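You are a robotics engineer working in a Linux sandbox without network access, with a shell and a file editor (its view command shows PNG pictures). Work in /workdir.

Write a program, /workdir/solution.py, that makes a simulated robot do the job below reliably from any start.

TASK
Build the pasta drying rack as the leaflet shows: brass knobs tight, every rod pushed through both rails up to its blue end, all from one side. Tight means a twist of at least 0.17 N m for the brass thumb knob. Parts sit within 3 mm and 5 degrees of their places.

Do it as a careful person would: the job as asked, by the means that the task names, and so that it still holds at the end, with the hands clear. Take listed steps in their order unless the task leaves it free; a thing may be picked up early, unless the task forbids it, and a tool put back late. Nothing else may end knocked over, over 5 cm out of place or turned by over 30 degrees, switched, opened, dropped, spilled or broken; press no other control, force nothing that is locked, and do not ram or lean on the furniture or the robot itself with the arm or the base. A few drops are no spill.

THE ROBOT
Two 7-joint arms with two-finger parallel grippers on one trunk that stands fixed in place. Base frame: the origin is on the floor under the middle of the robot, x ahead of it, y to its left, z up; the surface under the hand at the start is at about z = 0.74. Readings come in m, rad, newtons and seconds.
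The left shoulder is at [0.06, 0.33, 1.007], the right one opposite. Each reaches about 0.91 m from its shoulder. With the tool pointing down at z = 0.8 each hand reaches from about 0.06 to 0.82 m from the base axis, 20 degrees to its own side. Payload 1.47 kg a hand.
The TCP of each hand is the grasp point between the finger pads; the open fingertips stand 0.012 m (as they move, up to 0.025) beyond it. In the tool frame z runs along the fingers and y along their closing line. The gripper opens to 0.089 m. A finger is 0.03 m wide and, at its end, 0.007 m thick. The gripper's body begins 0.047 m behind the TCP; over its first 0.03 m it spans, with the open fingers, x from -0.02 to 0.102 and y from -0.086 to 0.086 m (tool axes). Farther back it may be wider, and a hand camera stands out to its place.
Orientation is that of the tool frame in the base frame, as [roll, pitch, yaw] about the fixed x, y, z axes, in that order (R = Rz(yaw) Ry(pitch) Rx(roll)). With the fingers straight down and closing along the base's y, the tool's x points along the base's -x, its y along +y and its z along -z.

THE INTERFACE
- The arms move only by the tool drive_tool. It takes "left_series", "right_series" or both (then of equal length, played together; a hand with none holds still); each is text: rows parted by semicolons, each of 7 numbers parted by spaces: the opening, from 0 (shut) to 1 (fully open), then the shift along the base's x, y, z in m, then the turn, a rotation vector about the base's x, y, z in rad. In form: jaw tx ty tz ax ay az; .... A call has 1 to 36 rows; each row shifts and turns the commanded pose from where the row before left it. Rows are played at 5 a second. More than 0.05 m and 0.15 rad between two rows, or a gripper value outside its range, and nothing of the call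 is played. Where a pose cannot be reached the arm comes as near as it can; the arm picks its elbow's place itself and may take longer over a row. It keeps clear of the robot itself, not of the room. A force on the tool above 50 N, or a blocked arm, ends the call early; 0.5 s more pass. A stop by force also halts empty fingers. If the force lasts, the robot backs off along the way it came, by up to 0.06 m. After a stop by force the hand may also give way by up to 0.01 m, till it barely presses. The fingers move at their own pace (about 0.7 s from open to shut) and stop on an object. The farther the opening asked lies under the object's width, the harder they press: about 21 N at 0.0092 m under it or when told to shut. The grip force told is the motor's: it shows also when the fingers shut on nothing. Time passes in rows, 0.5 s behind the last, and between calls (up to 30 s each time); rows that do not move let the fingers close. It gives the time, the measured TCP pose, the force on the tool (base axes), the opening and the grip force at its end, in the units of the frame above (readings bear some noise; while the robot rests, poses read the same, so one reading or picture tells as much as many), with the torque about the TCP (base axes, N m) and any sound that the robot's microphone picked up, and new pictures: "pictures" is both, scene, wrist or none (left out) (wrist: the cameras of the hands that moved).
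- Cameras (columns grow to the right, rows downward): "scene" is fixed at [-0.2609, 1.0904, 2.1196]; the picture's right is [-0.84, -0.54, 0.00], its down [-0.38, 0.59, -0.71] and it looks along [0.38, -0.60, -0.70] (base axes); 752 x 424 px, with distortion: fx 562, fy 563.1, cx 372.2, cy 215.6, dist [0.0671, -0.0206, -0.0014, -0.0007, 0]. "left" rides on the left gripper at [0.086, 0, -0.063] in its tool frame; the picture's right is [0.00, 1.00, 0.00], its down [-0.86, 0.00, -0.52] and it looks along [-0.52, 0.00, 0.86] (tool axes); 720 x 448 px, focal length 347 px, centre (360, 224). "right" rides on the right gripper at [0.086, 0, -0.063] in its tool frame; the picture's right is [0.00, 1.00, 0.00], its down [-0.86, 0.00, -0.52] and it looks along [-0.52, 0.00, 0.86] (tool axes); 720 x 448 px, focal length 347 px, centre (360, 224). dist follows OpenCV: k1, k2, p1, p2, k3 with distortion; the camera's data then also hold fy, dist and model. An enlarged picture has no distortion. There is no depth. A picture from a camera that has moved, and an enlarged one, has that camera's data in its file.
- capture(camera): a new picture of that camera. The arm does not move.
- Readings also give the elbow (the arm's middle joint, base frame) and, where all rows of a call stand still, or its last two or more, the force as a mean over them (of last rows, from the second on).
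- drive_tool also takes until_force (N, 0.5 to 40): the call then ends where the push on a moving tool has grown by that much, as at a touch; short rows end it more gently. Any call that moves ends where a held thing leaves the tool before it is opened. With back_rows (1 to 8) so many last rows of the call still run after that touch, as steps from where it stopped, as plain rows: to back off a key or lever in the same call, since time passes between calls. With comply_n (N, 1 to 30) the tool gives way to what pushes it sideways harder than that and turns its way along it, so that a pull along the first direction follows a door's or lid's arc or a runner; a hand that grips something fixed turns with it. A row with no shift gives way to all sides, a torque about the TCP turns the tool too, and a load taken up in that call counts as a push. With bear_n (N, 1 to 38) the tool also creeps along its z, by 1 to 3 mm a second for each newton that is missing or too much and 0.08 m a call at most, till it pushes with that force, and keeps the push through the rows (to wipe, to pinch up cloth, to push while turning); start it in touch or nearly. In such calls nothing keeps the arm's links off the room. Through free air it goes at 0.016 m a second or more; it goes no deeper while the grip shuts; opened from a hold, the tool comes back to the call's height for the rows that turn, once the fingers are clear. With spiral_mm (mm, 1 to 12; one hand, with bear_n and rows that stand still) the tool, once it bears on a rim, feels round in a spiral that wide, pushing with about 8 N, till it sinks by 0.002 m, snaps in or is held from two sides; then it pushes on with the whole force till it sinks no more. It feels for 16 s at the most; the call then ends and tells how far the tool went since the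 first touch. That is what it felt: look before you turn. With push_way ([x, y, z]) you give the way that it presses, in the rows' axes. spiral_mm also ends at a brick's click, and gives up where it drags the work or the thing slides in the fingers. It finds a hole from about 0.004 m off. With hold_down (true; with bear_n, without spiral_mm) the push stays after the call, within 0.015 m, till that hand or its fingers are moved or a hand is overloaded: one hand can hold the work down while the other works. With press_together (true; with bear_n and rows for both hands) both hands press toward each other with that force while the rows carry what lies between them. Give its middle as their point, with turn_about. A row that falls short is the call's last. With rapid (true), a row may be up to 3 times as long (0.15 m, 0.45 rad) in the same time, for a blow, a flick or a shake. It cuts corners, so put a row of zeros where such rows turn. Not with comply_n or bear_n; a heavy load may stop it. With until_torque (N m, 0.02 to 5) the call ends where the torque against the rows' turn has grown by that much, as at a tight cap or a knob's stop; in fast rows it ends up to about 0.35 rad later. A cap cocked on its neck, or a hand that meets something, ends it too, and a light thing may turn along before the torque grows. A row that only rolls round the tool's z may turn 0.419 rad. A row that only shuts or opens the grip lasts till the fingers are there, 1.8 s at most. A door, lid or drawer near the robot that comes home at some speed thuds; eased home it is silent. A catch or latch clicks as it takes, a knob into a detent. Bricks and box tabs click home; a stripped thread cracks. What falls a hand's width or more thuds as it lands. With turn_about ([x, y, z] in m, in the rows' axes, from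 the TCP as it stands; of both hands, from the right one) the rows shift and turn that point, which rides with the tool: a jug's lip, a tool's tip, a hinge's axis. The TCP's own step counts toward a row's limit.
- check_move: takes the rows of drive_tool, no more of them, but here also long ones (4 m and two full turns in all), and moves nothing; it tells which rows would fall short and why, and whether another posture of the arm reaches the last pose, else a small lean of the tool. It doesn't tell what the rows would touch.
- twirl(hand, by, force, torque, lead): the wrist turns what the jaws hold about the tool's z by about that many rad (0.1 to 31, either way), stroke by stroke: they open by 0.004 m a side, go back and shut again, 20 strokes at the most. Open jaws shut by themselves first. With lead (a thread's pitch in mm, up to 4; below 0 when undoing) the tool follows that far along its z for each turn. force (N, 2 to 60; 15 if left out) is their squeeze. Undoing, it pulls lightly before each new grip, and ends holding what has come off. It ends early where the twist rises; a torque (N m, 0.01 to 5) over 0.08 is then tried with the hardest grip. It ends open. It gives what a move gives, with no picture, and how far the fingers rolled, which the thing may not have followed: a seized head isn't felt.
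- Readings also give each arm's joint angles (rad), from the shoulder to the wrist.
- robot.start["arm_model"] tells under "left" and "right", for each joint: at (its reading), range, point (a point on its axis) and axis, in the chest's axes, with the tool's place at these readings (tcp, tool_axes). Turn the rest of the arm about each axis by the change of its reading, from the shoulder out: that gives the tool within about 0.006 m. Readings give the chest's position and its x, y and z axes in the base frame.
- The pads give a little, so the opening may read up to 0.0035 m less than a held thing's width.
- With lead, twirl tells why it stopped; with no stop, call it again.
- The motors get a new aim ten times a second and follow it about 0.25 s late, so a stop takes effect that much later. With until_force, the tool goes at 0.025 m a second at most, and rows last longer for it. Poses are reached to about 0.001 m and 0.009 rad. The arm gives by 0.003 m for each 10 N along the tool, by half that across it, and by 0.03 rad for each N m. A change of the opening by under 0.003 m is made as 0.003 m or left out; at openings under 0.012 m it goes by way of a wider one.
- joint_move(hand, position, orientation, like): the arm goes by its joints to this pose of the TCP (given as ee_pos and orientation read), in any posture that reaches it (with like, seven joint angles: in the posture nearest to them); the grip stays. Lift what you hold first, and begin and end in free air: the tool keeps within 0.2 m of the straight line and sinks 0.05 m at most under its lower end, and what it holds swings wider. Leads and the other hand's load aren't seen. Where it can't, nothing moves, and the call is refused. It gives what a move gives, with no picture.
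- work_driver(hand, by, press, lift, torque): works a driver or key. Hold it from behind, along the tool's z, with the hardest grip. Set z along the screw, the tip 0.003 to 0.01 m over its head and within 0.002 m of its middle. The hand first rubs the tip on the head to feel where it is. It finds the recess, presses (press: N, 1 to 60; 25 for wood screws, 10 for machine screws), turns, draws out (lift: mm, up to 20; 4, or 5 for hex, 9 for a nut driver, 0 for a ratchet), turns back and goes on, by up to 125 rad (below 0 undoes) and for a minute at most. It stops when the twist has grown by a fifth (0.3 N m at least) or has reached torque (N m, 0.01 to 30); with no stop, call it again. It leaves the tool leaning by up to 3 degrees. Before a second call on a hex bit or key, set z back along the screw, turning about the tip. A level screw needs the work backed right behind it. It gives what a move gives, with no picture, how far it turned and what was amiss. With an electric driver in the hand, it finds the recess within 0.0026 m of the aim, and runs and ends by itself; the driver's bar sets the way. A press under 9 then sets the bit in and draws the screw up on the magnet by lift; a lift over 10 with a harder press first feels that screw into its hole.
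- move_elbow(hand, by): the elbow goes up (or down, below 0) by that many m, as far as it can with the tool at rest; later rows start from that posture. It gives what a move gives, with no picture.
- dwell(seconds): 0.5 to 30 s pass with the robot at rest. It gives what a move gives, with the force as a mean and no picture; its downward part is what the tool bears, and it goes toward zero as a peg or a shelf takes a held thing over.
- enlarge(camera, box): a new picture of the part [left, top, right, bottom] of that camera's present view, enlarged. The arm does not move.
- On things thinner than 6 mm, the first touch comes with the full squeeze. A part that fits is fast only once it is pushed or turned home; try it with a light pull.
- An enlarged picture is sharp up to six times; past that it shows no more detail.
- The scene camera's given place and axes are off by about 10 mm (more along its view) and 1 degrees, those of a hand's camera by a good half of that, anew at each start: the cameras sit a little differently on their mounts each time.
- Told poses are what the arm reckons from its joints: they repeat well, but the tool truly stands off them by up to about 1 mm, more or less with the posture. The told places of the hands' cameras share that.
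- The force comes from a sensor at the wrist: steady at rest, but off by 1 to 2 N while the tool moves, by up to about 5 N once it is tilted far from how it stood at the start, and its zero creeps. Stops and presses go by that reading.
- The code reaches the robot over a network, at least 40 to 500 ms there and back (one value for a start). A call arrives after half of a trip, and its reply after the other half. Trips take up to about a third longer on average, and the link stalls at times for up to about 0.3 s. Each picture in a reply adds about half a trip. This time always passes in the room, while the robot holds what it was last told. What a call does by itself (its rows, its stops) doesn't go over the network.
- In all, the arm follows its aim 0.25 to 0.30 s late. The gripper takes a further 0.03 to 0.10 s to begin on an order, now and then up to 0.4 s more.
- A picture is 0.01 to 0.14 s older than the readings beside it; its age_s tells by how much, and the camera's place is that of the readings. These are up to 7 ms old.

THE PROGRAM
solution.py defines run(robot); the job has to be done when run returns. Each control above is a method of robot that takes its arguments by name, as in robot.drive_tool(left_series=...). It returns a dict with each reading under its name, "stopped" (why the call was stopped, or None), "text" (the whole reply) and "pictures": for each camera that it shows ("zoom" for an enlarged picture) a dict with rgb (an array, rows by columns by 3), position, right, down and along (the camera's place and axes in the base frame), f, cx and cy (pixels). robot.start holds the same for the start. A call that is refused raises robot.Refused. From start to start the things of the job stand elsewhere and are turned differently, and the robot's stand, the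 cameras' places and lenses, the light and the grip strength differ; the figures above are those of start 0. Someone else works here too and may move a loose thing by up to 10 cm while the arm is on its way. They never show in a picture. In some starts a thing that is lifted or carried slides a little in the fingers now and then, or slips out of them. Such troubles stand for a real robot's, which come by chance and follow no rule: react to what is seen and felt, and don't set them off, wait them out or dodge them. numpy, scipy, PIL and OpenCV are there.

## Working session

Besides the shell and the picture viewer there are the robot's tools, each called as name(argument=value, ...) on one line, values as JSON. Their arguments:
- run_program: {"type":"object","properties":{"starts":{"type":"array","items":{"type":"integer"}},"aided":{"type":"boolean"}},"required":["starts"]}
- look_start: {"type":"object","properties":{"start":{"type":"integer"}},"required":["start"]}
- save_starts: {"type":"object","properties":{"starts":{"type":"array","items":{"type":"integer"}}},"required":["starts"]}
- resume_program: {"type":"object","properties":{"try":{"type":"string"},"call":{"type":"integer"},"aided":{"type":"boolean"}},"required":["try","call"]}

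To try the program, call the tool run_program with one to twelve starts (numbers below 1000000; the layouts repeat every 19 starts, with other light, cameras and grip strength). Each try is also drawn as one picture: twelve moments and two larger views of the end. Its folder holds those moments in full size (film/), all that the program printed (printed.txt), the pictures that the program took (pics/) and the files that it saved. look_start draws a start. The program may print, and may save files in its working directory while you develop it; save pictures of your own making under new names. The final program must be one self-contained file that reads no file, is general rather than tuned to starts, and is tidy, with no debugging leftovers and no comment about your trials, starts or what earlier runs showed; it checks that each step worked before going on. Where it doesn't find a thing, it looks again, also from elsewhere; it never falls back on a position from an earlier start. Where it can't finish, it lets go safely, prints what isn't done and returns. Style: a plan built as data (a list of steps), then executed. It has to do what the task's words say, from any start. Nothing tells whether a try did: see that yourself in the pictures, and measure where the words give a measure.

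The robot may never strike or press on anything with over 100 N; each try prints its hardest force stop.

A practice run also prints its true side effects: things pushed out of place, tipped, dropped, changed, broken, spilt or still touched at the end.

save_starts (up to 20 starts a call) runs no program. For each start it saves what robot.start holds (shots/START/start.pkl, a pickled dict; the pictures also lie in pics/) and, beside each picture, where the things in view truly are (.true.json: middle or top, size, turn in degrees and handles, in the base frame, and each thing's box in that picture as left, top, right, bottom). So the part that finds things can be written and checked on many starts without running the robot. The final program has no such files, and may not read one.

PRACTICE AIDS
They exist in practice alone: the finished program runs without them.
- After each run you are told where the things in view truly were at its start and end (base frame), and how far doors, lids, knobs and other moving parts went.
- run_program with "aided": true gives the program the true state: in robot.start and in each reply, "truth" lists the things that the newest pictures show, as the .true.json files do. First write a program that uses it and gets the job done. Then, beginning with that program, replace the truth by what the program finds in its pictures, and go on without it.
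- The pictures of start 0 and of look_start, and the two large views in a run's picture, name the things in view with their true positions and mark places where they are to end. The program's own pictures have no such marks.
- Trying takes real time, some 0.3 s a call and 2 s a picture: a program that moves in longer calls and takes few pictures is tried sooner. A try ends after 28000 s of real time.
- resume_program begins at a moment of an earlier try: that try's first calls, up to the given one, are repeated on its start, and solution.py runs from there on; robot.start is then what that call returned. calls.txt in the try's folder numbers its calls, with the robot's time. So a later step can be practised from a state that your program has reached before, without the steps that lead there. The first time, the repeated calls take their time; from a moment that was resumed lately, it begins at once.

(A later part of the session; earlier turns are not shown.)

run_program(starts=[0], aided=true)

```text
start 0: the program ran to its end; ended at 12 s after 11 calls; force stops 0; side effects: none; picture: runs/002_start0/film.png
truly, at the start (base frame, m): pasta rack base middle [0.504, -0.007, 0.754], turned -104.0 degrees; rack leg middle [0.408, 0.395, 0.836], turned -90.0 degrees; rack leg middle [0.468, 0.395, 0.836], turned -90.0 degrees; rack leg middle [0.528, 0.395, 0.836], turned -90.0 degrees; rack leg middle [0.588, 0.395, 0.836], turned -90.0 degrees; rack rail middle [0.487, 0.182, 0.753], turned -87.0 degrees; rack rail middle [0.532, 0.248, 0.753], turned -87.0 degrees; drying rod middle [0.344, -0.287, 0.759], turned 180.0 degrees; drying rod middle [0.386, -0.287, 0.759], turned 180.0 degrees; drying rod middle [0.426, -0.287, 0.759],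 turned 0.0 degrees; drying rod middle [0.47, -0.287, 0.759], turned 180.0 degrees; drying rod middle [0.51, -0.287, 0.759], turned 0.0 degrees; drying rod middle [0.554, -0.287, 0.759], turned 180.0 degrees; drying rod middle [0.596, -0.287, 0.759], turned 180.0 degrees; brass thumb knob middle [0.416, 0.459, 0.747], turned -19.0 degrees; brass thumb knob middle [0.348, 0.365, 0.747], turned -41.0 degrees
truly, at the end (base frame, m): pasta rack base middle [0.504, -0.007, 0.754], turned -104.0 degrees; rack leg middle [0.408, 0.395, 0.836], turned -90.0 degrees; rack leg middle [0.468, 0.395, 0.836], turned -90.0 degrees; rack leg middle [0.528, 0.395, 0.836], turned -90.0 degrees; rack leg middle [0.588, 0.395, 0.836], turned -90.0 degrees; rack rail middle [0.487, 0.182, 0.753], turned -87.0 degrees; rack rail middle [0.532, 0.248, 0.753], turned -87.0 degrees; drying rod middle [0.344, -0.287, 0.759], turned 180.0 degrees; drying rod middle [0.386, -0.287, 0.759], turned 180.0 degrees; drying rod middle [0.426, -0.287, 0.759], turned 0.0 degrees; drying rod middle [0.47, -0.287, 0.759], turned 180.0 degrees; drying rod middle [0.51, -0.287, 0.759], turned 0.0 degrees; drying rod middle [0.554, -0.287, 0.759], turned 180.0 degrees; drying rod middle [0.596, -0.287, 0.759], turned 180.0 degrees; brass thumb knob middle [0.416, 0.459, 0.747], turned -19.0 degrees; brass thumb knob middle [0.348, 0.365, 0.747], turned -41.0 degrees
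1]
chest axes: [[1.0, 0.0, 0.0], [0.0, 1.0, 0.0001], [0.0, -0.0001, 1.0]]
time: 9.2
left_ee_pos: [0.4203, 0.3954, 1.0001]
left_orientation: [-3.141, -0.005, 3.14]
left_contact_force: [0.3, 0.0, -0.1]
left_wrist_torque: [0.0, 0.04, 0.01]
left_finger_gap: 0.0889
left_grip_force: 0.1
left_joint angles: [0.703, -0.52, -0.74, 2.293, -0.358, 1.272, -3.0]
left_elbow: [-0.0019, 0.4291, 1.2809]
right_ee_pos: [0.4497, -0.2497, 1.0999]
right_orientation: [-3.138, 0.005, -3.14]
right_contact_force: [0.1, -0.2, -0.2]
right_wrist_torque: [0.02, 0.02, 0.0]
right_finger_gap: 0.0889
right_grip_force: 0.1
right_joint angles: [1.018, -0.361, -0.656, 1.936, -0.223, 1.496, -2.735]
right_elbow: [0.053, -0.402, 1.2961]
left joints allow a turn about the tool's z of: [0.873, -6.283]
chest position: [0.0001, -0.0, 1.0071]
chest axes: [[1.0, 0.0001, 0.0], [-0.0001, 1.0, 0.0], [0.0, 0.0, 1.0]]
time: 10.3
left_ee_pos: [0.3497, 0.3646, 0.9895]
left_orientation: [3.131, 0.005, 3.14]
left_contact_force: [0.1, -0.1, -0.2]
left_wrist_torque: [0.01, 0.04, 0.0]
left_finger_gap: 0.0889
left_grip_force: 0.1
left_joint angles: [0.602, -0.784, -0.559, 2.525, -0.407, 1.335, -2.857]
left_elbow: [-0.0689, 0.4521, 1.2459]
right_ee_pos: [0.4497, -0.2497, 1.1]
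right_orientation: [-3.138, 0.005, -3.14]
right_contact_force: [-0.2, 0.0, -0.1]
right_wrist_torque: [0.0, -0.03, -0.01]
right_finger_gap: 0.0889
right_grip_force: 0.0
right_joint angles: [1.018, -0.361, -0.656, 1.934, -0.223, 1.496, -2.735]
right_elbow: [0.053, -0.402, 1.2961]
left joints allow a turn about the tool's z of: [1.222, -6.283]
chest position: [-0.0, -0.0, 1.0071]
chest axes: [[1.0, 0.0, 0.0001], [0.0, 1.0, 0.0], [-0.0001, 0.0, 1.0]]
time: 11.8
left_ee_pos: [0.3502, 0.2986, 1.1006]
left_orientation: [3.141, -0.004, -3.141]
left_contact_force: [0.3, -0.1, 0.1]
left_wrist_torque: [0.01, 0.03, 0.0]
left_finger_gap: 0.0889
left_grip_force: 0.1
left_joint angles: [0.698, -0.689, -0.382, 2.199, -0.239, 1.597, -2.751]
left_elbow: [-0.041, 0.4409, 1.2639]
right_ee_pos: [0.4498, -0.2497, 1.0999]
right_orientation: [-3.138, 0.005, -3.138]
right_contact_force: [-0.1, 0.0, -0.1]
right_wrist_torque: [0.01, -0.01, 0.0]
right_finger_gap: 0.0889
right_grip_force: 0.1
right_joint angles: [1.018, -0.361, -0.656, 1.936, -0.223, 1.496, -2.735]
right_elbow: [0.053, -0.402, 1.2961]
left joints allow a turn about the tool's z of: [1.571, -6.283]
chest position: [0.0002, -0.0, 1.0071]
chest axes: [[1.0, 0.0, -0.0001], [0.0, 1.0, 0.0], [0.0001, 0.0, 1.0]]
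```

```bash
cd /workdir; ls -R runs/002_start0; cat runs/002_start0/calls.txt; cat runs/002_start0/pics/*zoom*.json
```

```text
runs/002_start0:
calls.txt
film
film.png
pics
printed.txt
solution.py

runs/002_start0/film:
00_0s.png
01_0s.png
02_6s.png
03_6s.png
04_6s.png
05_6s.png
06_12s.png
07_12s.png
08_12s.png
09_12s.png
10_12s.png
11_12s.png

runs/002_start0/pics:
000_left.json
000_left.png
000_right.json
000_right.png
000_scene.json
000_scene.png
001_right.json
001_right.png
002_zoom.json
002_zoom.png
004_right.json
004_right.png
005_left.json
005_left.png
006_left.json
006_left.png
009_left.json
009_left.png
010_zoom.json
010_zoom.png
011_left.json
011_left.png
012_left.json
012_left.png
1 1.6 s drive_tool
2 1.7 s enlarge
3 3.1 s drive_tool
4 3.2 s capture
5 5.0 s drive_tool
6 6.2 s drive_tool
7 7.6 s drive_tool
8 9.2 s drive_tool
9 9.3 s enlarge
10 10.3 s drive_tool
11 11.8 s drive_tool
{"position": [0.394, -0.2501, 1.0144], "right": [0.0025, 1.0, 0.0022], "down": [0.5039, -0.0032, 0.8638], "along": [0.8638, -0.001, -0.5039], "f": 694.0, "cx": 360.0, "cy": 328.0, "age_s": 0.04}{"position": [0.3355, 0.3972, 1.0635], "right": [0.0007, 1.0, 0.0028], "down": [0.8576, -0.002, 0.5144], "along": [0.5144, 0.002, -0.8576], "f": 694.0, "cx": 360.0, "cy": 328.0, "age_s": 0.051}
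```

View /workdir/runs/002_start0/film.png

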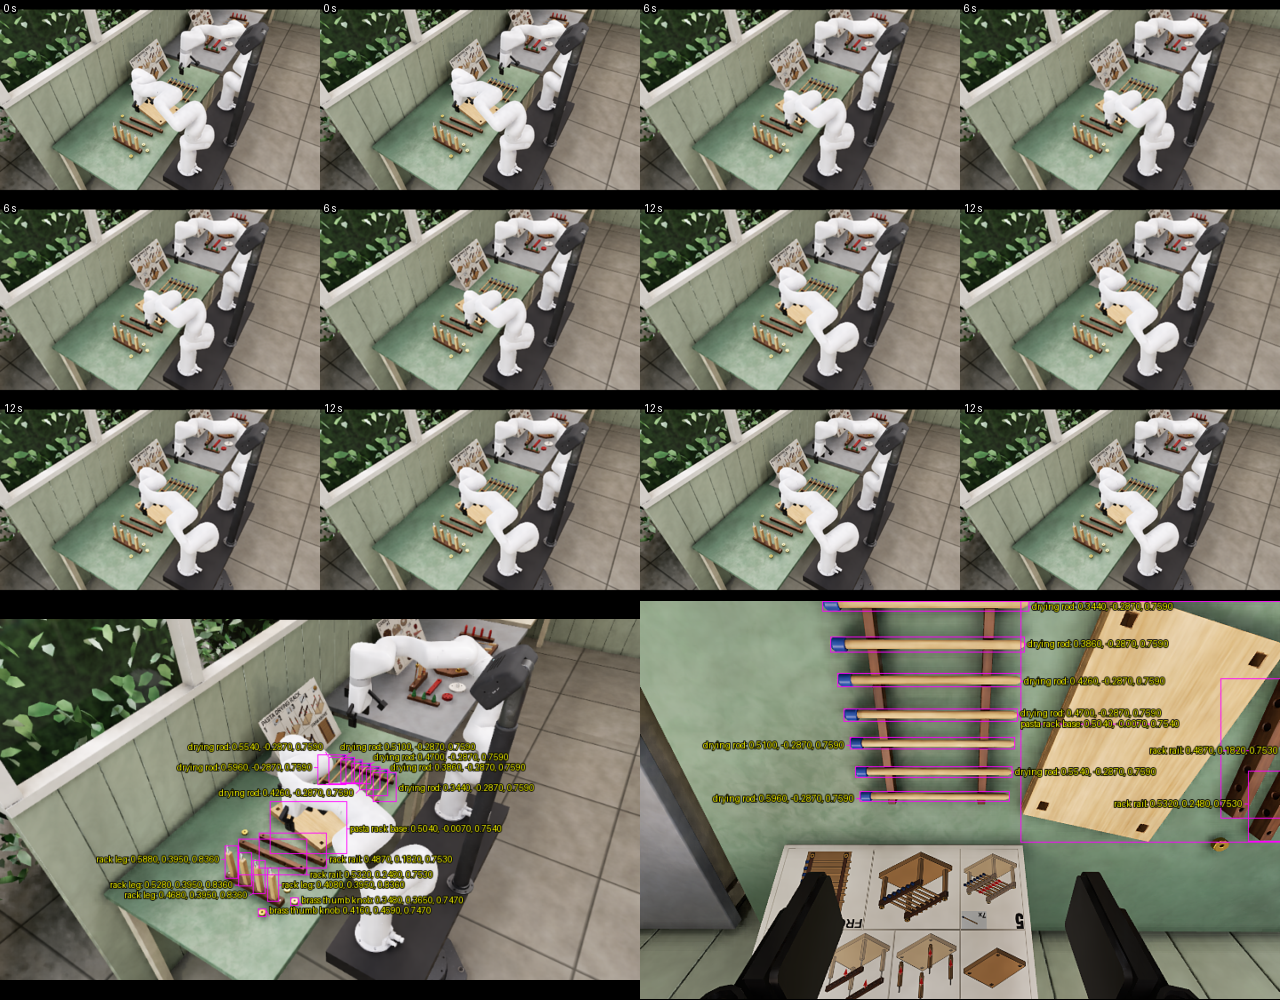

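```bash
cd /workdir; cat > mont.py <<'E'
import sys
from PIL import Image, ImageDraw
def mont(files,out,cols=2,rot=False,scale=1):
    ims=[Image.open(f).convert('RGB') for f in files]
    if rot: ims=[i.rotate(180) for i in ims]
    ims=[i.resize((int(i.width*scale),int(i.height*scale)),Image.LANCZOS) if scale!=1 else i for i in ims]
    w=max(i.width for i in ims);h=max(i.height for i in ims)
    W=Image.new('RGB',(w*cols,h*((len(ims)+cols-1)//cols)))
    for k,im in enumerate(ims):
        ImageDraw.Draw(im).text((3,3),files[k].split('/')[-1],fill=(255,255,0))
        W.paste(im,(w*(k%cols),h*(k//cols)))
    W.save(out)
if __name__=='__main__':
    a=sys.argv[1:]
    o=dict(cols=2,rot=False,scale=1)
    while a[0].startswith('-'):
        k=a.pop(0)
        if k=='-c': o['cols']=int(a.pop(0))
        if k=='-r': o['rot']=True
        if k=='-s': o['scale']=float(a.pop(0))
    mont(a[1:],a[0],**o)
E
cd runs/002_start0/pics; python3 ../../../mont.py -r /workdir/pics/m.png 001_right.png 002_zoom.png 005_left.png 006_left.png 009_left.png 010_zoom.png
```

```text
(no output)
```

View /workdir/pics/m.png

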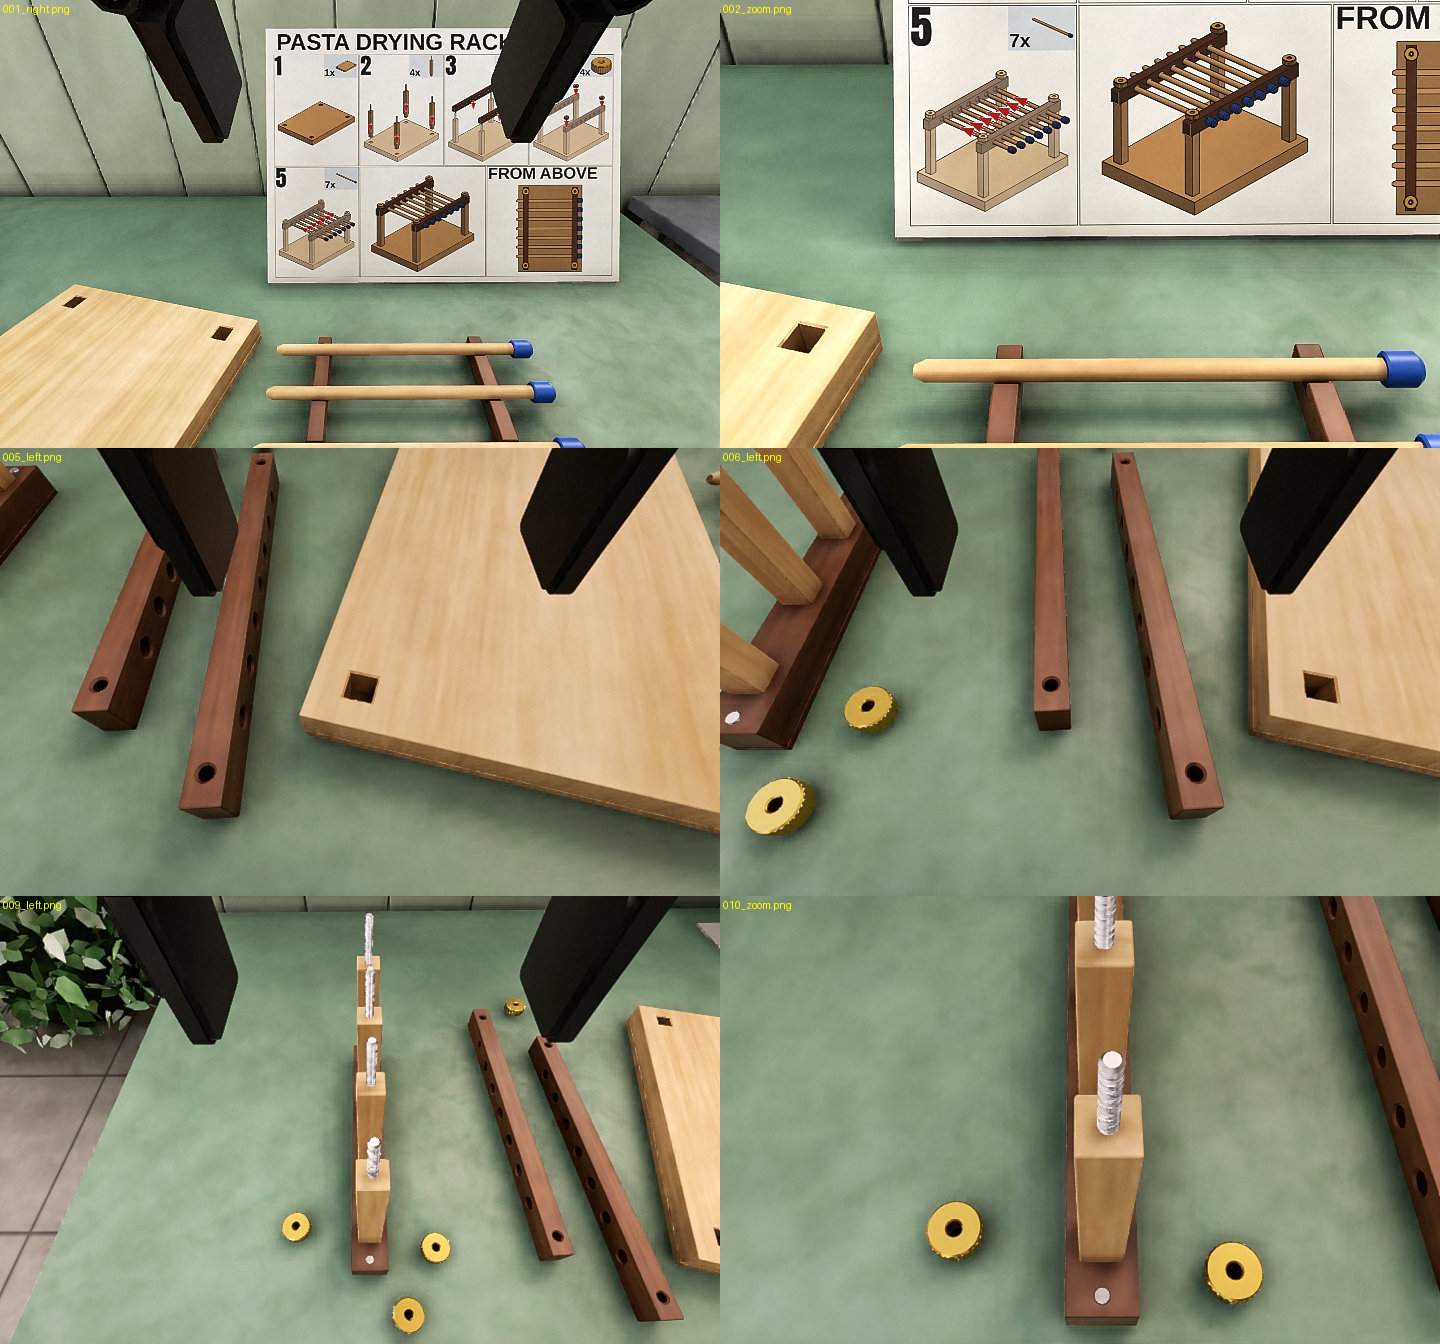

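```bash
cd /workdir; mkdir -p dev; cat > dev/explib.py <<'E'
import numpy as np, pickle, time
from scipy.spatial.transform import Rotation as Rot
DOWN=Rot.from_euler('xyz',[np.pi,0,np.pi])
def rz(a): return Rot.from_rotvec([0,0,np.radians(a)])
def ry(a): return Rot.from_rotvec([0,np.radians(a),0])
def rx(a): return Rot.from_rotvec([np.radians(a),0,0])
class Bot:
    def __init__(s,robot):
        s.robot=robot; s.r=robot.start; s.log=[]; s.jaw={'left':1,'right':1}
    def pose(s,h):
        return np.array(s.r[h+'_ee_pos']), Rot.from_euler('xyz',s.r[h+'_orientation'])
    def take(s,r,h=None,tag=''):
        if 'left_ee_pos' in r: s.r=r
        if h:
            rr=s.r
            print(tag,'t',rr['time'],h,rr[h+'_ee_pos'],rr[h+'_orientation'],'F',rr[h+'_contact_force'],'T',rr[h+'_wrist_torque'],'gap',rr[h+'_finger_gap'],rr[h+'_grip_force'],'stop',r.get('stopped'))
            extra=[l for l in r['text'].split('\n') if not any(l.startswith(k) for k in ('time','left_','right_','chest'))]
            if extra: print('    ',extra)
        return r
    def go(s,h,p=None,R=None,jaw=None,pic='none',step=0.04,astep=0.13,tag='',**kw):
        p0,R0=s.pose(h)
        R=R0 if R is None else R
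        p=p0 if p is None else p
        if jaw is not None: s.jaw[h]=jaw
        d=np.array(p)-p0; w=(R*R0.inv()).as_rotvec()
        n=min(36,int(max(np.linalg.norm(d)/step,np.linalg.norm(w)/astep))+1)
        row=' '.join('%.6f'%v for v in [s.jaw[h],*(d/n),*(w/n)])
        return s.take(s.robot.drive_tool(**{h+'_series':';'.join([row]*n),'pictures':pic},**kw),h,tag)
    def rel(s,h,d=(0,0,0),w=(0,0,0),n=1,jaw=None,pic='none',tag='',**kw):
        if jaw is not None: s.jaw[h]=jaw
        row=' '.join('%.6f'%v for v in [s.jaw[h],*(np.array(d)/n),*(np.array(w)/n)])
        return s.take(s.robot.drive_tool(**{h+'_series':';'.join([row]*n),'pictures':pic},**kw),h,tag)
    def snap(s,h,box=None,tag=''):
        r=s.robot.capture(camera=h) if box is None else s.robot.enlarge(camera=h,box=[int(v) for v in box])
        p=r['pictures'][h if box is None else 'zoom']
        s.log.append(dict(tag=tag,hand=h,box=box,pic=p,read={k:v for k,v in s.r.items() if k not in('pictures','text')},keys=list(r.keys()),truth=r.get('truth')))
        return p
    def save(s,name='log.pkl'):
        pickle.dump(s.log,open(name,'wb'))
E
cat > dev/e1.py <<'E'
def run(robot):
    b=Bot(robot)
    t0=time.time()
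    b.go('right',[0.35,-0.45,1.1],DOWN)
    c=np.array([0.504,-0.007,0.768])
    for yaw,tilt,dist in [(0,0,0.36),(0,-20,0.36),(0,20,0.36),(30,0,0.3),(60,0,0.36),(90,10,0.36),(135,0,0.36),(180,10,0.36),(90,-15,0.3),(0,10,0.25)]:
        R=rz(yaw)*ry(tilt)*DOWN
        along=R.apply([-0.52,0,0.86]); along/=np.linalg.norm(along)
        view=R.apply([-0.38,0,0.92])
        p=c-dist*view-R.apply([0.086,0,-0.063])
        b.go('left',p,R)
        print(b.r['left_joint angles'])
        b.snap('left',tag='cal')
    b.snap('left',tag='cal')
    robot.dwell(seconds=1)
    b.snap('left',tag='cal')
    print(time.time()-t0)
    b.save()
E
cat dev/explib.py dev/e1.py > solution.py
```

```text
(no output)
```

run_program(starts=[0])

```text
start 0: the program ran to its end; ended at 26 s after 24 calls; force stops 0; side effects: none; picture: runs/003_start0/film.png
truly, at the start (base frame, m): pasta rack base middle [0.504, -0.007, 0.754], turned -104.0 degrees; rack leg middle [0.408, 0.395, 0.836], turned -90.0 degrees; rack leg middle [0.468, 0.395, 0.836], turned -90.0 degrees; rack leg middle [0.528, 0.395, 0.836], turned -90.0 degrees; rack leg middle [0.588, 0.395, 0.836], turned -90.0 degrees; rack rail middle [0.487, 0.182, 0.753], turned -87.0 degrees; rack rail middle [0.532, 0.248, 0.753], turned -87.0 degrees; drying rod middle [0.344, -0.287, 0.759], turned 180.0 degrees; drying rod middle [0.386, -0.287, 0.759], turned 180.0 degrees; drying rod middle [0.426, -0.287, 0.759], turned 0.0 degrees; drying rod middle [0.47, -0.287, 0.759], turned 180.0 degrees; drying rod middle [0.51, -0.287, 0.759], turned 0.0 degrees; drying rod middle [0.554, -0.287, 0.759], turned 180.0 degrees; drying rod middle [0.596, -0.287, 0.759], turned 180.0 degrees; brass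 thumb knob middle [0.416, 0.459, 0.747], turned -19.0 degrees; brass thumb knob middle [0.348, 0.365, 0.747], turned -41.0 degrees
truly, at the end (base frame, m): pasta rack base middle [0.504, -0.007, 0.754], turned -104.0 degrees; rack leg middle [0.408, 0.395, 0.836], turned -90.0 degrees; rack leg middle [0.468, 0.395, 0.836], turned -90.0 degrees; rack leg middle [0.528, 0.395, 0.836], turned -90.0 degrees; rack leg middle [0.588, 0.395, 0.836], turned -90.0 degrees; rack rail middle [0.487, 0.182, 0.753], turned -87.0 degrees; rack rail middle [0.532, 0.248, 0.753], turned -87.0 degrees; drying rod middle [0.344, -0.287, 0.759], turned 180.0 degrees; drying rod middle [0.386, -0.287, 0.759], turned 180.0 degrees; drying rod middle [0.426, -0.287, 0.759], turned 0.0 degrees; drying rod middle [0.47, -0.287, 0.759], turned 180.0 degrees; drying rod middle [0.51, -0.287, 0.759], turned 0.0 degrees; drying rod middle [0.554, -0.287, 0.759], turned 180.0 degrees; drying rod middle [0.596, -0.287, 0.759], turned 180.0 degrees; brass thumb knob middle [0.416, 0.459, 0.747], turned -19.0 degrees; brass thumb knob middle [0.348, 0.365, 0.747], turned -41.0 degrees
low a turn about the tool's z of: [0.524, -5.585]"]
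[1.035, 0.14, -0.353, 1.681, 0.049, 1.33, -2.466]
 t 5.7 left [0.3645, -0.0064, 1.0015] [-3.138, 0.349, 3.14] F [-0.1, 0.3, -0.5] T [-0.03, -0.01, 0.01] gap 0.0889 0.1 stop None
     ["left joints allow a turn about the tool's z of: [1.047, -5.061]"]
[1.14, -0.227, -0.176, 2.25, -0.401, 0.946, -1.969]
 t 7.8 left [0.543, -0.0068, 1.0352] [3.138, -0.33, 3.138] F [-0.1, 0.0, 0.0] T [0.0, -0.05, -0.03] gap 0.0889 0.1 stop None
     ['left hand out of reach, approached as far as the arm can: row 6 (row 6: the arm is stretched; short by 0.006 m and 0.017 rad)', "left joints allow a turn about the tool's z of: [0.524, -5.76]"]
[0.611, 0.934, -0.335, 0.433, 0.44, 2.087, -2.618]
 t 9.7 left [0.479, -0.0214, 0.9816] [-3.14, 0.002, -2.62] F [0.4, -0.3, 0.1] T [0.04, 0.05, 0.01] gap 0.0889 0.1 stop None
     ["left joints allow a turn about the tool's z of: [1.047, -5.585]"]
[1.257, 0.298, -0.644, 1.686, 0.188, 1.216, -2.051]
 t 11.4 left [0.4781, -0.0503, 1.0368] [3.14, 0.0, -2.087] F [-0.3, 0.4, -0.1] T [-0.05, -0.04, 0.0] gap 0.0889 0.1 stop None
     ["left joints allow a turn about the tool's z of: [1.571, -4.887]"]
[1.306, 0.384, -0.726, 1.442, 0.255, 1.412, -1.511]
 t 13.1 left [0.5047, -0.0109, 1.041] [3.142, -0.175, -1.574] F [-0.1, 0.0, 0.1] T [0.0, 0.01, 0.0] gap 0.0889 0.1 stop None
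     ["left joints allow a turn about the tool's z of: [1.92, -4.538]"]
[1.278, 0.267, -0.791, 1.606, 0.356, 1.274, -1.152]
 t 15.1 left [0.5393, -0.043, 1.0359] [-3.133, 0.0, -0.785] F [0.0, -0.2, 0.0] T [0.03, -0.01, 0.0] gap 0.0889 0.1 stop None
     ["left joints allow a turn about the tool's z of: [2.793, -3.665]"]
[1.203, 0.62, -0.862, 1.178, 0.449, 1.532, -0.363]
 t 17.3 left [0.5085, -0.0072, 1.0413] [3.135, -0.178, 0.0] F [0.1, 0.0, 0.0] T [0.0, 0.02, 0.0] gap 0.0889 0.0 stop None
     ["left joints allow a turn about the tool's z of: [3.665, -2.967]"]
[1.709, 0.374, -1.216, 1.662, 0.283, 1.196, 0.457]
 t 20.6 left [0.5046, -0.0894, 0.9662] [-3.14, 0.26, -1.571] F [0.3, 0.1, -0.1] T [0.0, -0.01, -0.01] gap 0.0889 0.1 stop None
     ["left joints allow a turn about the tool's z of: [2.269, -4.189]"]
[1.194, 0.805, -0.698, 1.007, 0.271, 1.623, -0.949]
 t 23.9 left [0.5235, -0.0082, 0.9328] [3.136, -0.171, 3.138] F [0.1, -0.3, 0.6] T [0.05, -0.01, -0.02] gap 0.0889 0.0 stop None
     ["left joints allow a turn about the tool's z of: [0.349, -6.109]"]
[0.887, 0.531, -0.393, 1.435, 0.281, 1.374, -2.695]
65.18827176094055
```

```bash
cd /workdir; ls runs; ls runs/003*; cat runs/003*/printed.txt
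```

```text
002_start0
003_start0
calls.txt
film
film.png
log.pkl
pics
printed.txt
solution.py
 t 2.2 right [0.3503, -0.4499, 1.0992] [3.138, 0.0, -3.141] F [0.1, 0.0, 0.1] T [0.0, 0.01, 0.0] gap 0.0889 0.2 stop None
     ["right joints allow a turn about the tool's z of: [6.283, -1.047]"]
 t 4.2 left [0.4525, -0.0072, 1.0368] [3.14, 0.0, -3.14] F [0.2, 0.0, 0.5] T [0.01, 0.01, 0.0] gap 0.0889 0.0 stop None
     ["left joints allow a turn about the tool's z of: [0.524, -5.585]"]
[1.035, 0.14, -0.353, 1.681, 0.049, 1.33, -2.466]
 t 5.7 left [0.3645, -0.0064, 1.0015] [-3.138, 0.349, 3.14] F [-0.1, 0.3, -0.5] T [-0.03, -0.01, 0.01] gap 0.0889 0.1 stop None
     ["left joints allow a turn about the tool's z of: [1.047, -5.061]"]
[1.14, -0.227, -0.176, 2.25, -0.401, 0.946, -1.969]
 t 7.8 left [0.543, -0.0068, 1.0352] [3.138, -0.33, 3.138] F [-0.1, 0.0, 0.0] T [0.0, -0.05, -0.03] gap 0.0889 0.1 stop None
     ['left hand out of reach, approached as far as the arm can: row 6 (row 6: the arm is stretched; short by 0.006 m and 0.017 rad)', "left joints allow a turn about the tool's z of: [0.524, -5.76]"]
[0.611, 0.934, -0.335, 0.433, 0.44, 2.087, -2.618]
 t 9.7 left [0.479, -0.0214, 0.9816] [-3.14, 0.002, -2.62] F [0.4, -0.3, 0.1] T [0.04, 0.05, 0.01] gap 0.0889 0.1 stop None
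     ["left joints allow a turn about the tool's z of: [1.047, -5.585]"]
[1.257, 0.298, -0.644, 1.686, 0.188, 1.216, -2.051]
 t 11.4 left [0.4781, -0.0503, 1.0368] [3.14, 0.0, -2.087] F [-0.3, 0.4, -0.1] T [-0.05, -0.04, 0.0] gap 0.0889 0.1 stop None
     ["left joints allow a turn about the tool's z of: [1.571, -4.887]"]
[1.306, 0.384, -0.726, 1.442, 0.255, 1.412, -1.511]
 t 13.1 left [0.5047, -0.0109, 1.041] [3.142, -0.175, -1.574] F [-0.1, 0.0, 0.1] T [0.0, 0.01, 0.0] gap 0.0889 0.1 stop None
     ["left joints allow a turn about the tool's z of: [1.92, -4.538]"]
[1.278, 0.267, -0.791, 1.606, 0.356, 1.274, -1.152]
 t 15.1 left [0.5393, -0.043, 1.0359] [-3.133, 0.0, -0.785] F [0.0, -0.2, 0.0] T [0.03, -0.01, 0.0] gap 0.0889 0.1 stop None
     ["left joints allow a turn about the tool's z of: [2.793, -3.665]"]
[1.203, 0.62, -0.862, 1.178, 0.449, 1.532, -0.363]
 t 17.3 left [0.5085, -0.0072, 1.0413] [3.135, -0.178, 0.0] F [0.1, 0.0, 0.0] T [0.0, 0.02, 0.0] gap 0.0889 0.0 stop None
     ["left joints allow a turn about the tool's z of: [3.665, -2.967]"]
[1.709, 0.374, -1.216, 1.662, 0.283, 1.196, 0.457]
 t 20.6 left [0.5046, -0.0894, 0.9662] [-3.14, 0.26, -1.571] F [0.3, 0.1, -0.1] T [0.0, -0.01, -0.01] gap 0.0889 0.1 stop None
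     ["left joints allow a turn about the tool's z of: [2.269, -4.189]"]
[1.194, 0.805, -0.698, 1.007, 0.271, 1.623, -0.949]
 t 23.9 left [0.5235, -0.0082, 0.9328] [3.136, -0.171, 3.138] F [0.1, -0.3, 0.6] T [0.05, -0.01, -0.02] gap 0.0889 0.0 stop None
     ["left joints allow a turn about the tool's z of: [0.349, -6.109]"]
[0.887, 0.531, -0.393, 1.435, 0.281, 1.374, -2.695]
65.18827176094055
```

```bash
cd /workdir; python3 -c "
import pickle,numpy as np
from scipy.spatial.transform import Rotation as Rot
np.set_printoptions(precision=4,suppress=True,linewidth=200)
L=pickle.load(open('runs/003_start0/log.pkl','rb'))
print(L[0]['keys'])
for e in L:
    p=e['pic'];r=e['read']
    R=Rot.from_euler('xyz',r['left_orientation'])
    C=np.array([p['right'],p['down'],p['along']]).T
    print(R.inv().apply(p['position']-np.array(r['left_ee_pos'])), np.degrees((R.inv()*Rot.from_matrix(C)).as_euler('xyz')), p['position'],p['along'],p['age_s'])
for i in range(19):
    d=pickle.load(open(f'shots/{i}/start.pkl','rb'))
    o=[]
    for h in ('left','right'):
        p=d['pictures'][h];R=Rot.from_euler('xyz',d[h+'_orientation']);C=np.array([p['right'],p['down'],p['along']]).T
        o+=[R.inv().apply(p['position']-np.array(d[h+'_ee_pos'])),np.degrees((R.inv()*Rot.from_matrix(C)).as_euler('xyz'))]
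    print(i,*o)
"
cd runs/003_start0/pics; python3 ../../../mont.py -c 3 -s 0.7 /workdir/pics/m.png $(ls *_left.png)
```

```text
['stopped', 'text', 'taken', 'pictures']
[ 0.085   0.0011 -0.0625] [-31.2518   0.0404  90.0638] [ 0.3675 -0.0063  1.0993] [ 0.5188  0.0022 -0.8549] 0.04
[ 0.0853  0.001  -0.0627] [-31.3081   0.1107  90.0426] [ 0.2629 -0.005   1.0312] [ 0.7805 -0.0031 -0.6252] 0.045
[ 0.0852  0.0016 -0.0634] [-31.2228   0.0177  89.9905] [ 0.4829 -0.0052  1.1228] [ 0.2133  0.0027 -0.977 ] 0.032
[ 0.0852  0.0007 -0.0631] [-31.2848  -0.0761  89.942 ] [ 0.4046 -0.0632  1.0445] [ 0.4527  0.2579 -0.8536] 0.025
[ 0.0843 -0.0005 -0.0636] [-31.1892  -0.1712  90.0741] [ 0.437  -0.1239  1.1004] [ 0.2572  0.4494 -0.8554] 0.041
[ 0.0849 -0.0013 -0.0633] [-31.2571  -0.135   90.029 ] [ 0.5057 -0.0835  1.1181] [ 0.0038  0.3621 -0.9321] 0.047
[ 0.0858 -0.0019 -0.0627] [-31.1471  -0.0789  90.1073] [ 0.601  -0.1027  1.0986] [-0.3592  0.3723 -0.8558] 0.054
[ 0.0868 -0.0012 -0.0623] [-31.0789  -0.0978  90.0657] [ 0.5829 -0.0056  1.118 ] [-0.3564 -0.0036 -0.9343] 0.044
[ 0.085  -0.0011 -0.062 ] [-31.2214  -0.0682  89.9056] [ 0.5056 -0.1875  1.0043] [ 0.0017  0.7208 -0.6932] 0.053
[ 0.0849  0.0016 -0.0632] [-31.3072   0.0485  89.9607] [ 0.4506 -0.0067  1.0095] [ 0.3667  0.0045 -0.9303] 0.039
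[ 0.0847  0.0017 -0.0632] [-31.3225   0.0626  89.8894] [ 0.4508 -0.0066  1.0095] [ 0.3669  0.0054 -0.9302] 0.029
[ 0.0848  0.0015 -0.0633] [-31.335    0.0544  89.8114] [ 0.4507 -0.0068  1.0096] [ 0.3671  0.006  -0.9301] 0.038
0 [ 0.0851  0.001  -0.0627] [-31.2517   0.0906  90.0246] [ 0.0868 -0.0003 -0.0637] [-31.2516   0.0791  90.0167]
1 [ 0.0846 -0.0002 -0.0625] [-31.2565   0.0172  89.8962] [ 0.0867  0.0002 -0.0638] [-31.2644  -0.0306  89.9783]
2 [ 0.0855 -0.0013 -0.0628] [-31.1642   0.0181  90.0722] [ 0.0864  0.0005 -0.0639] [-31.2198   0.0039  90.0953]
3 [ 0.0857 -0.0016 -0.063 ] [-31.1881   0.0503  89.9766] [ 0.0867  0.0005 -0.0637] [-31.2788   0.0341  90.1073]
4 [ 0.0876  0.0005 -0.0632] [-31.0894   0.0477  90.064 ] [ 0.0845 -0.     -0.0616] [-31.0895  -0.0243  89.9933]
5 [ 0.0854  0.0011 -0.063 ] [-31.1706  -0.0589  89.8977] [ 0.0864 -0.0002 -0.0637] [-31.0981  -0.0006  89.9951]
6 [ 0.0881 -0.0005 -0.0628] [-31.2183  -0.0567  90.0297] [ 0.0853  0.0003 -0.0639] [-31.2183   0.0693  89.9761]
7 [ 0.0858  0.0015 -0.0631] [-31.047   -0.1011  89.9648] [ 0.0861 -0.0006 -0.0638] [-31.1053  -0.0788  89.9986]
8 [ 0.0871 -0.0018 -0.0629] [-31.1259   0.1526  89.9255] [ 0.0858  0.0004 -0.0638] [-31.0954   0.0804  89.9087]
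9 [ 0.0871  0.0006 -0.0632] [-31.0768  -0.0024  89.9782] [ 0.0859 -0.0006 -0.0637] [-31.09    -0.0897  89.9637]
10 [ 0.0874 -0.0004 -0.0631] [-31.1641  -0.0156  89.9706] [ 0.0857 -0.0001 -0.0638] [-31.1563   0.0019  89.9495]
11 [ 0.0873  0.0005 -0.0629] [-31.1977   0.0324  89.9375] [ 0.0858 -0.0004 -0.0636] [-31.2055  -0.093   89.9739]
12 [ 0.0846 -0.0003 -0.0627] [-31.0113   0.0456  90.0318] [ 0.0868  0.0003 -0.0636] [-31.0798  -0.0174  90.1241]
13 [ 0.0874 -0.001  -0.0629] [-31.1037  -0.0385  90.0678] [ 0.086   0.0006 -0.0635] [-31.1436  -0.0441  90.084 ]
14 [ 0.0848  0.0009 -0.063 ] [-31.0529  -0.0412  90.0162] [ 0.0865 -0.     -0.0636] [-31.0562  -0.0069  89.987 ]
15 [ 0.0871 -0.002  -0.0628] [-31.1818  -0.059   89.9742] [ 0.0861  0.0006 -0.0639] [-31.1514  -0.0921  89.9361]
16 [ 0.0851  0.0012 -0.0632] [-31.1819   0.0573  90.0057] [ 0.0864 -0.0005 -0.0636] [-31.1976  -0.0539  89.9472]
17 [ 0.0874 -0.0003 -0.0629] [-31.1229   0.0019  89.9834] [ 0.0856  0.0003 -0.0636] [-31.0542   0.0295  90.0151]
18 [ 0.0856  0.0019 -0.0627] [-31.2042  -0.1398  90.117 ] [ 0.0867 -0.0008 -0.064 ] [-31.1515  -0.038   90.0703]
```

View /workdir/pics/m.png

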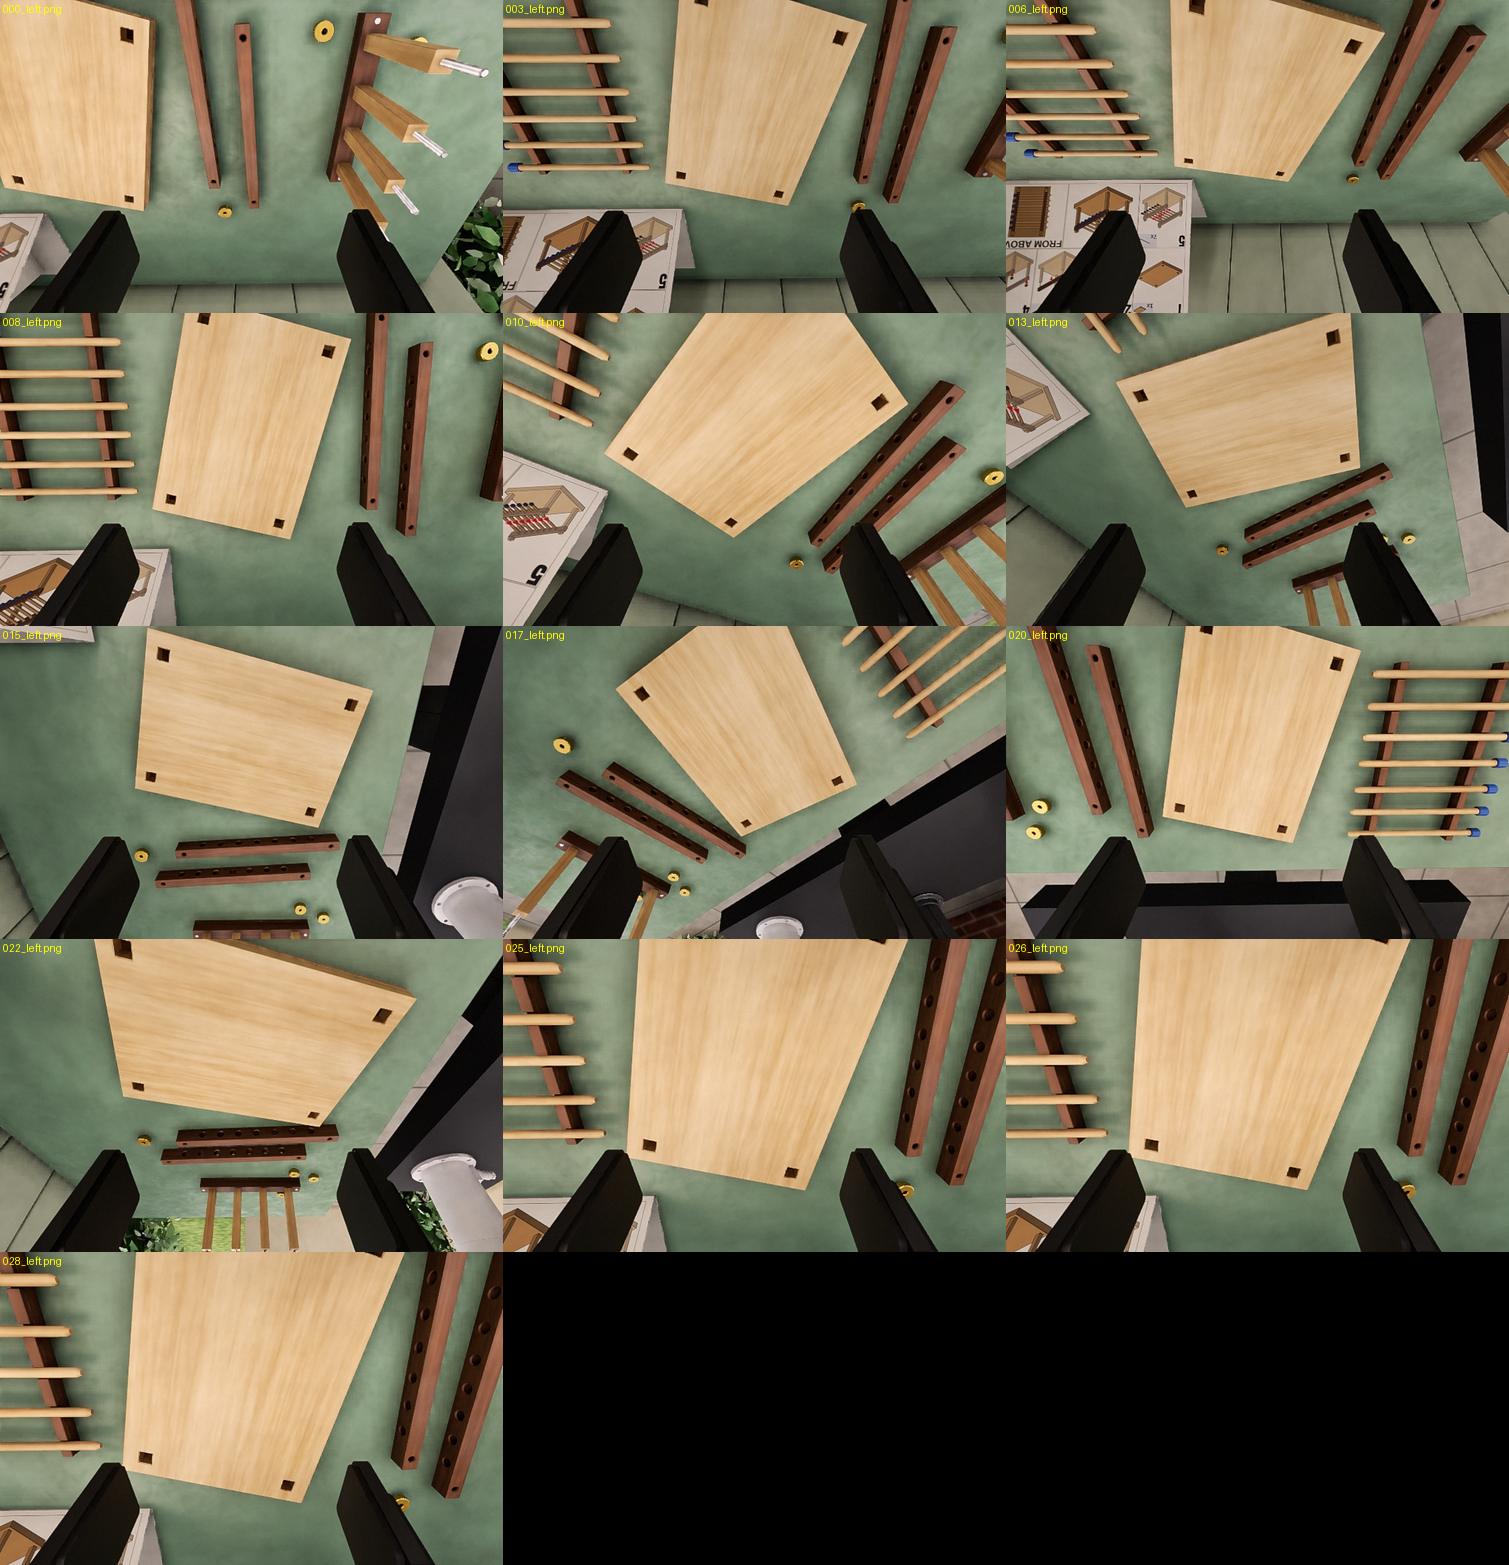

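```bash
cd /workdir; python3 -c "
from PIL import Image
im=Image.open('runs/002_start0/pics/005_left.png').crop((330,20,570,260)).resize((720,720),Image.NEAREST)
im2=Image.open('runs/002_start0/pics/010_zoom.png').crop((130,40,410,320)).resize((720,720),Image.NEAREST)
W=Image.new('RGB',(1440,720));W.paste(im,(0,0));W.paste(im2,(720,0));W.save('pics/m2.png')
"; python3 mont.py -c 4 -s 0.52 pics/m.png $(for i in $(seq 0 18); do echo shots/$i/pics/000_left.png; done)
```

```text
(no output)
```

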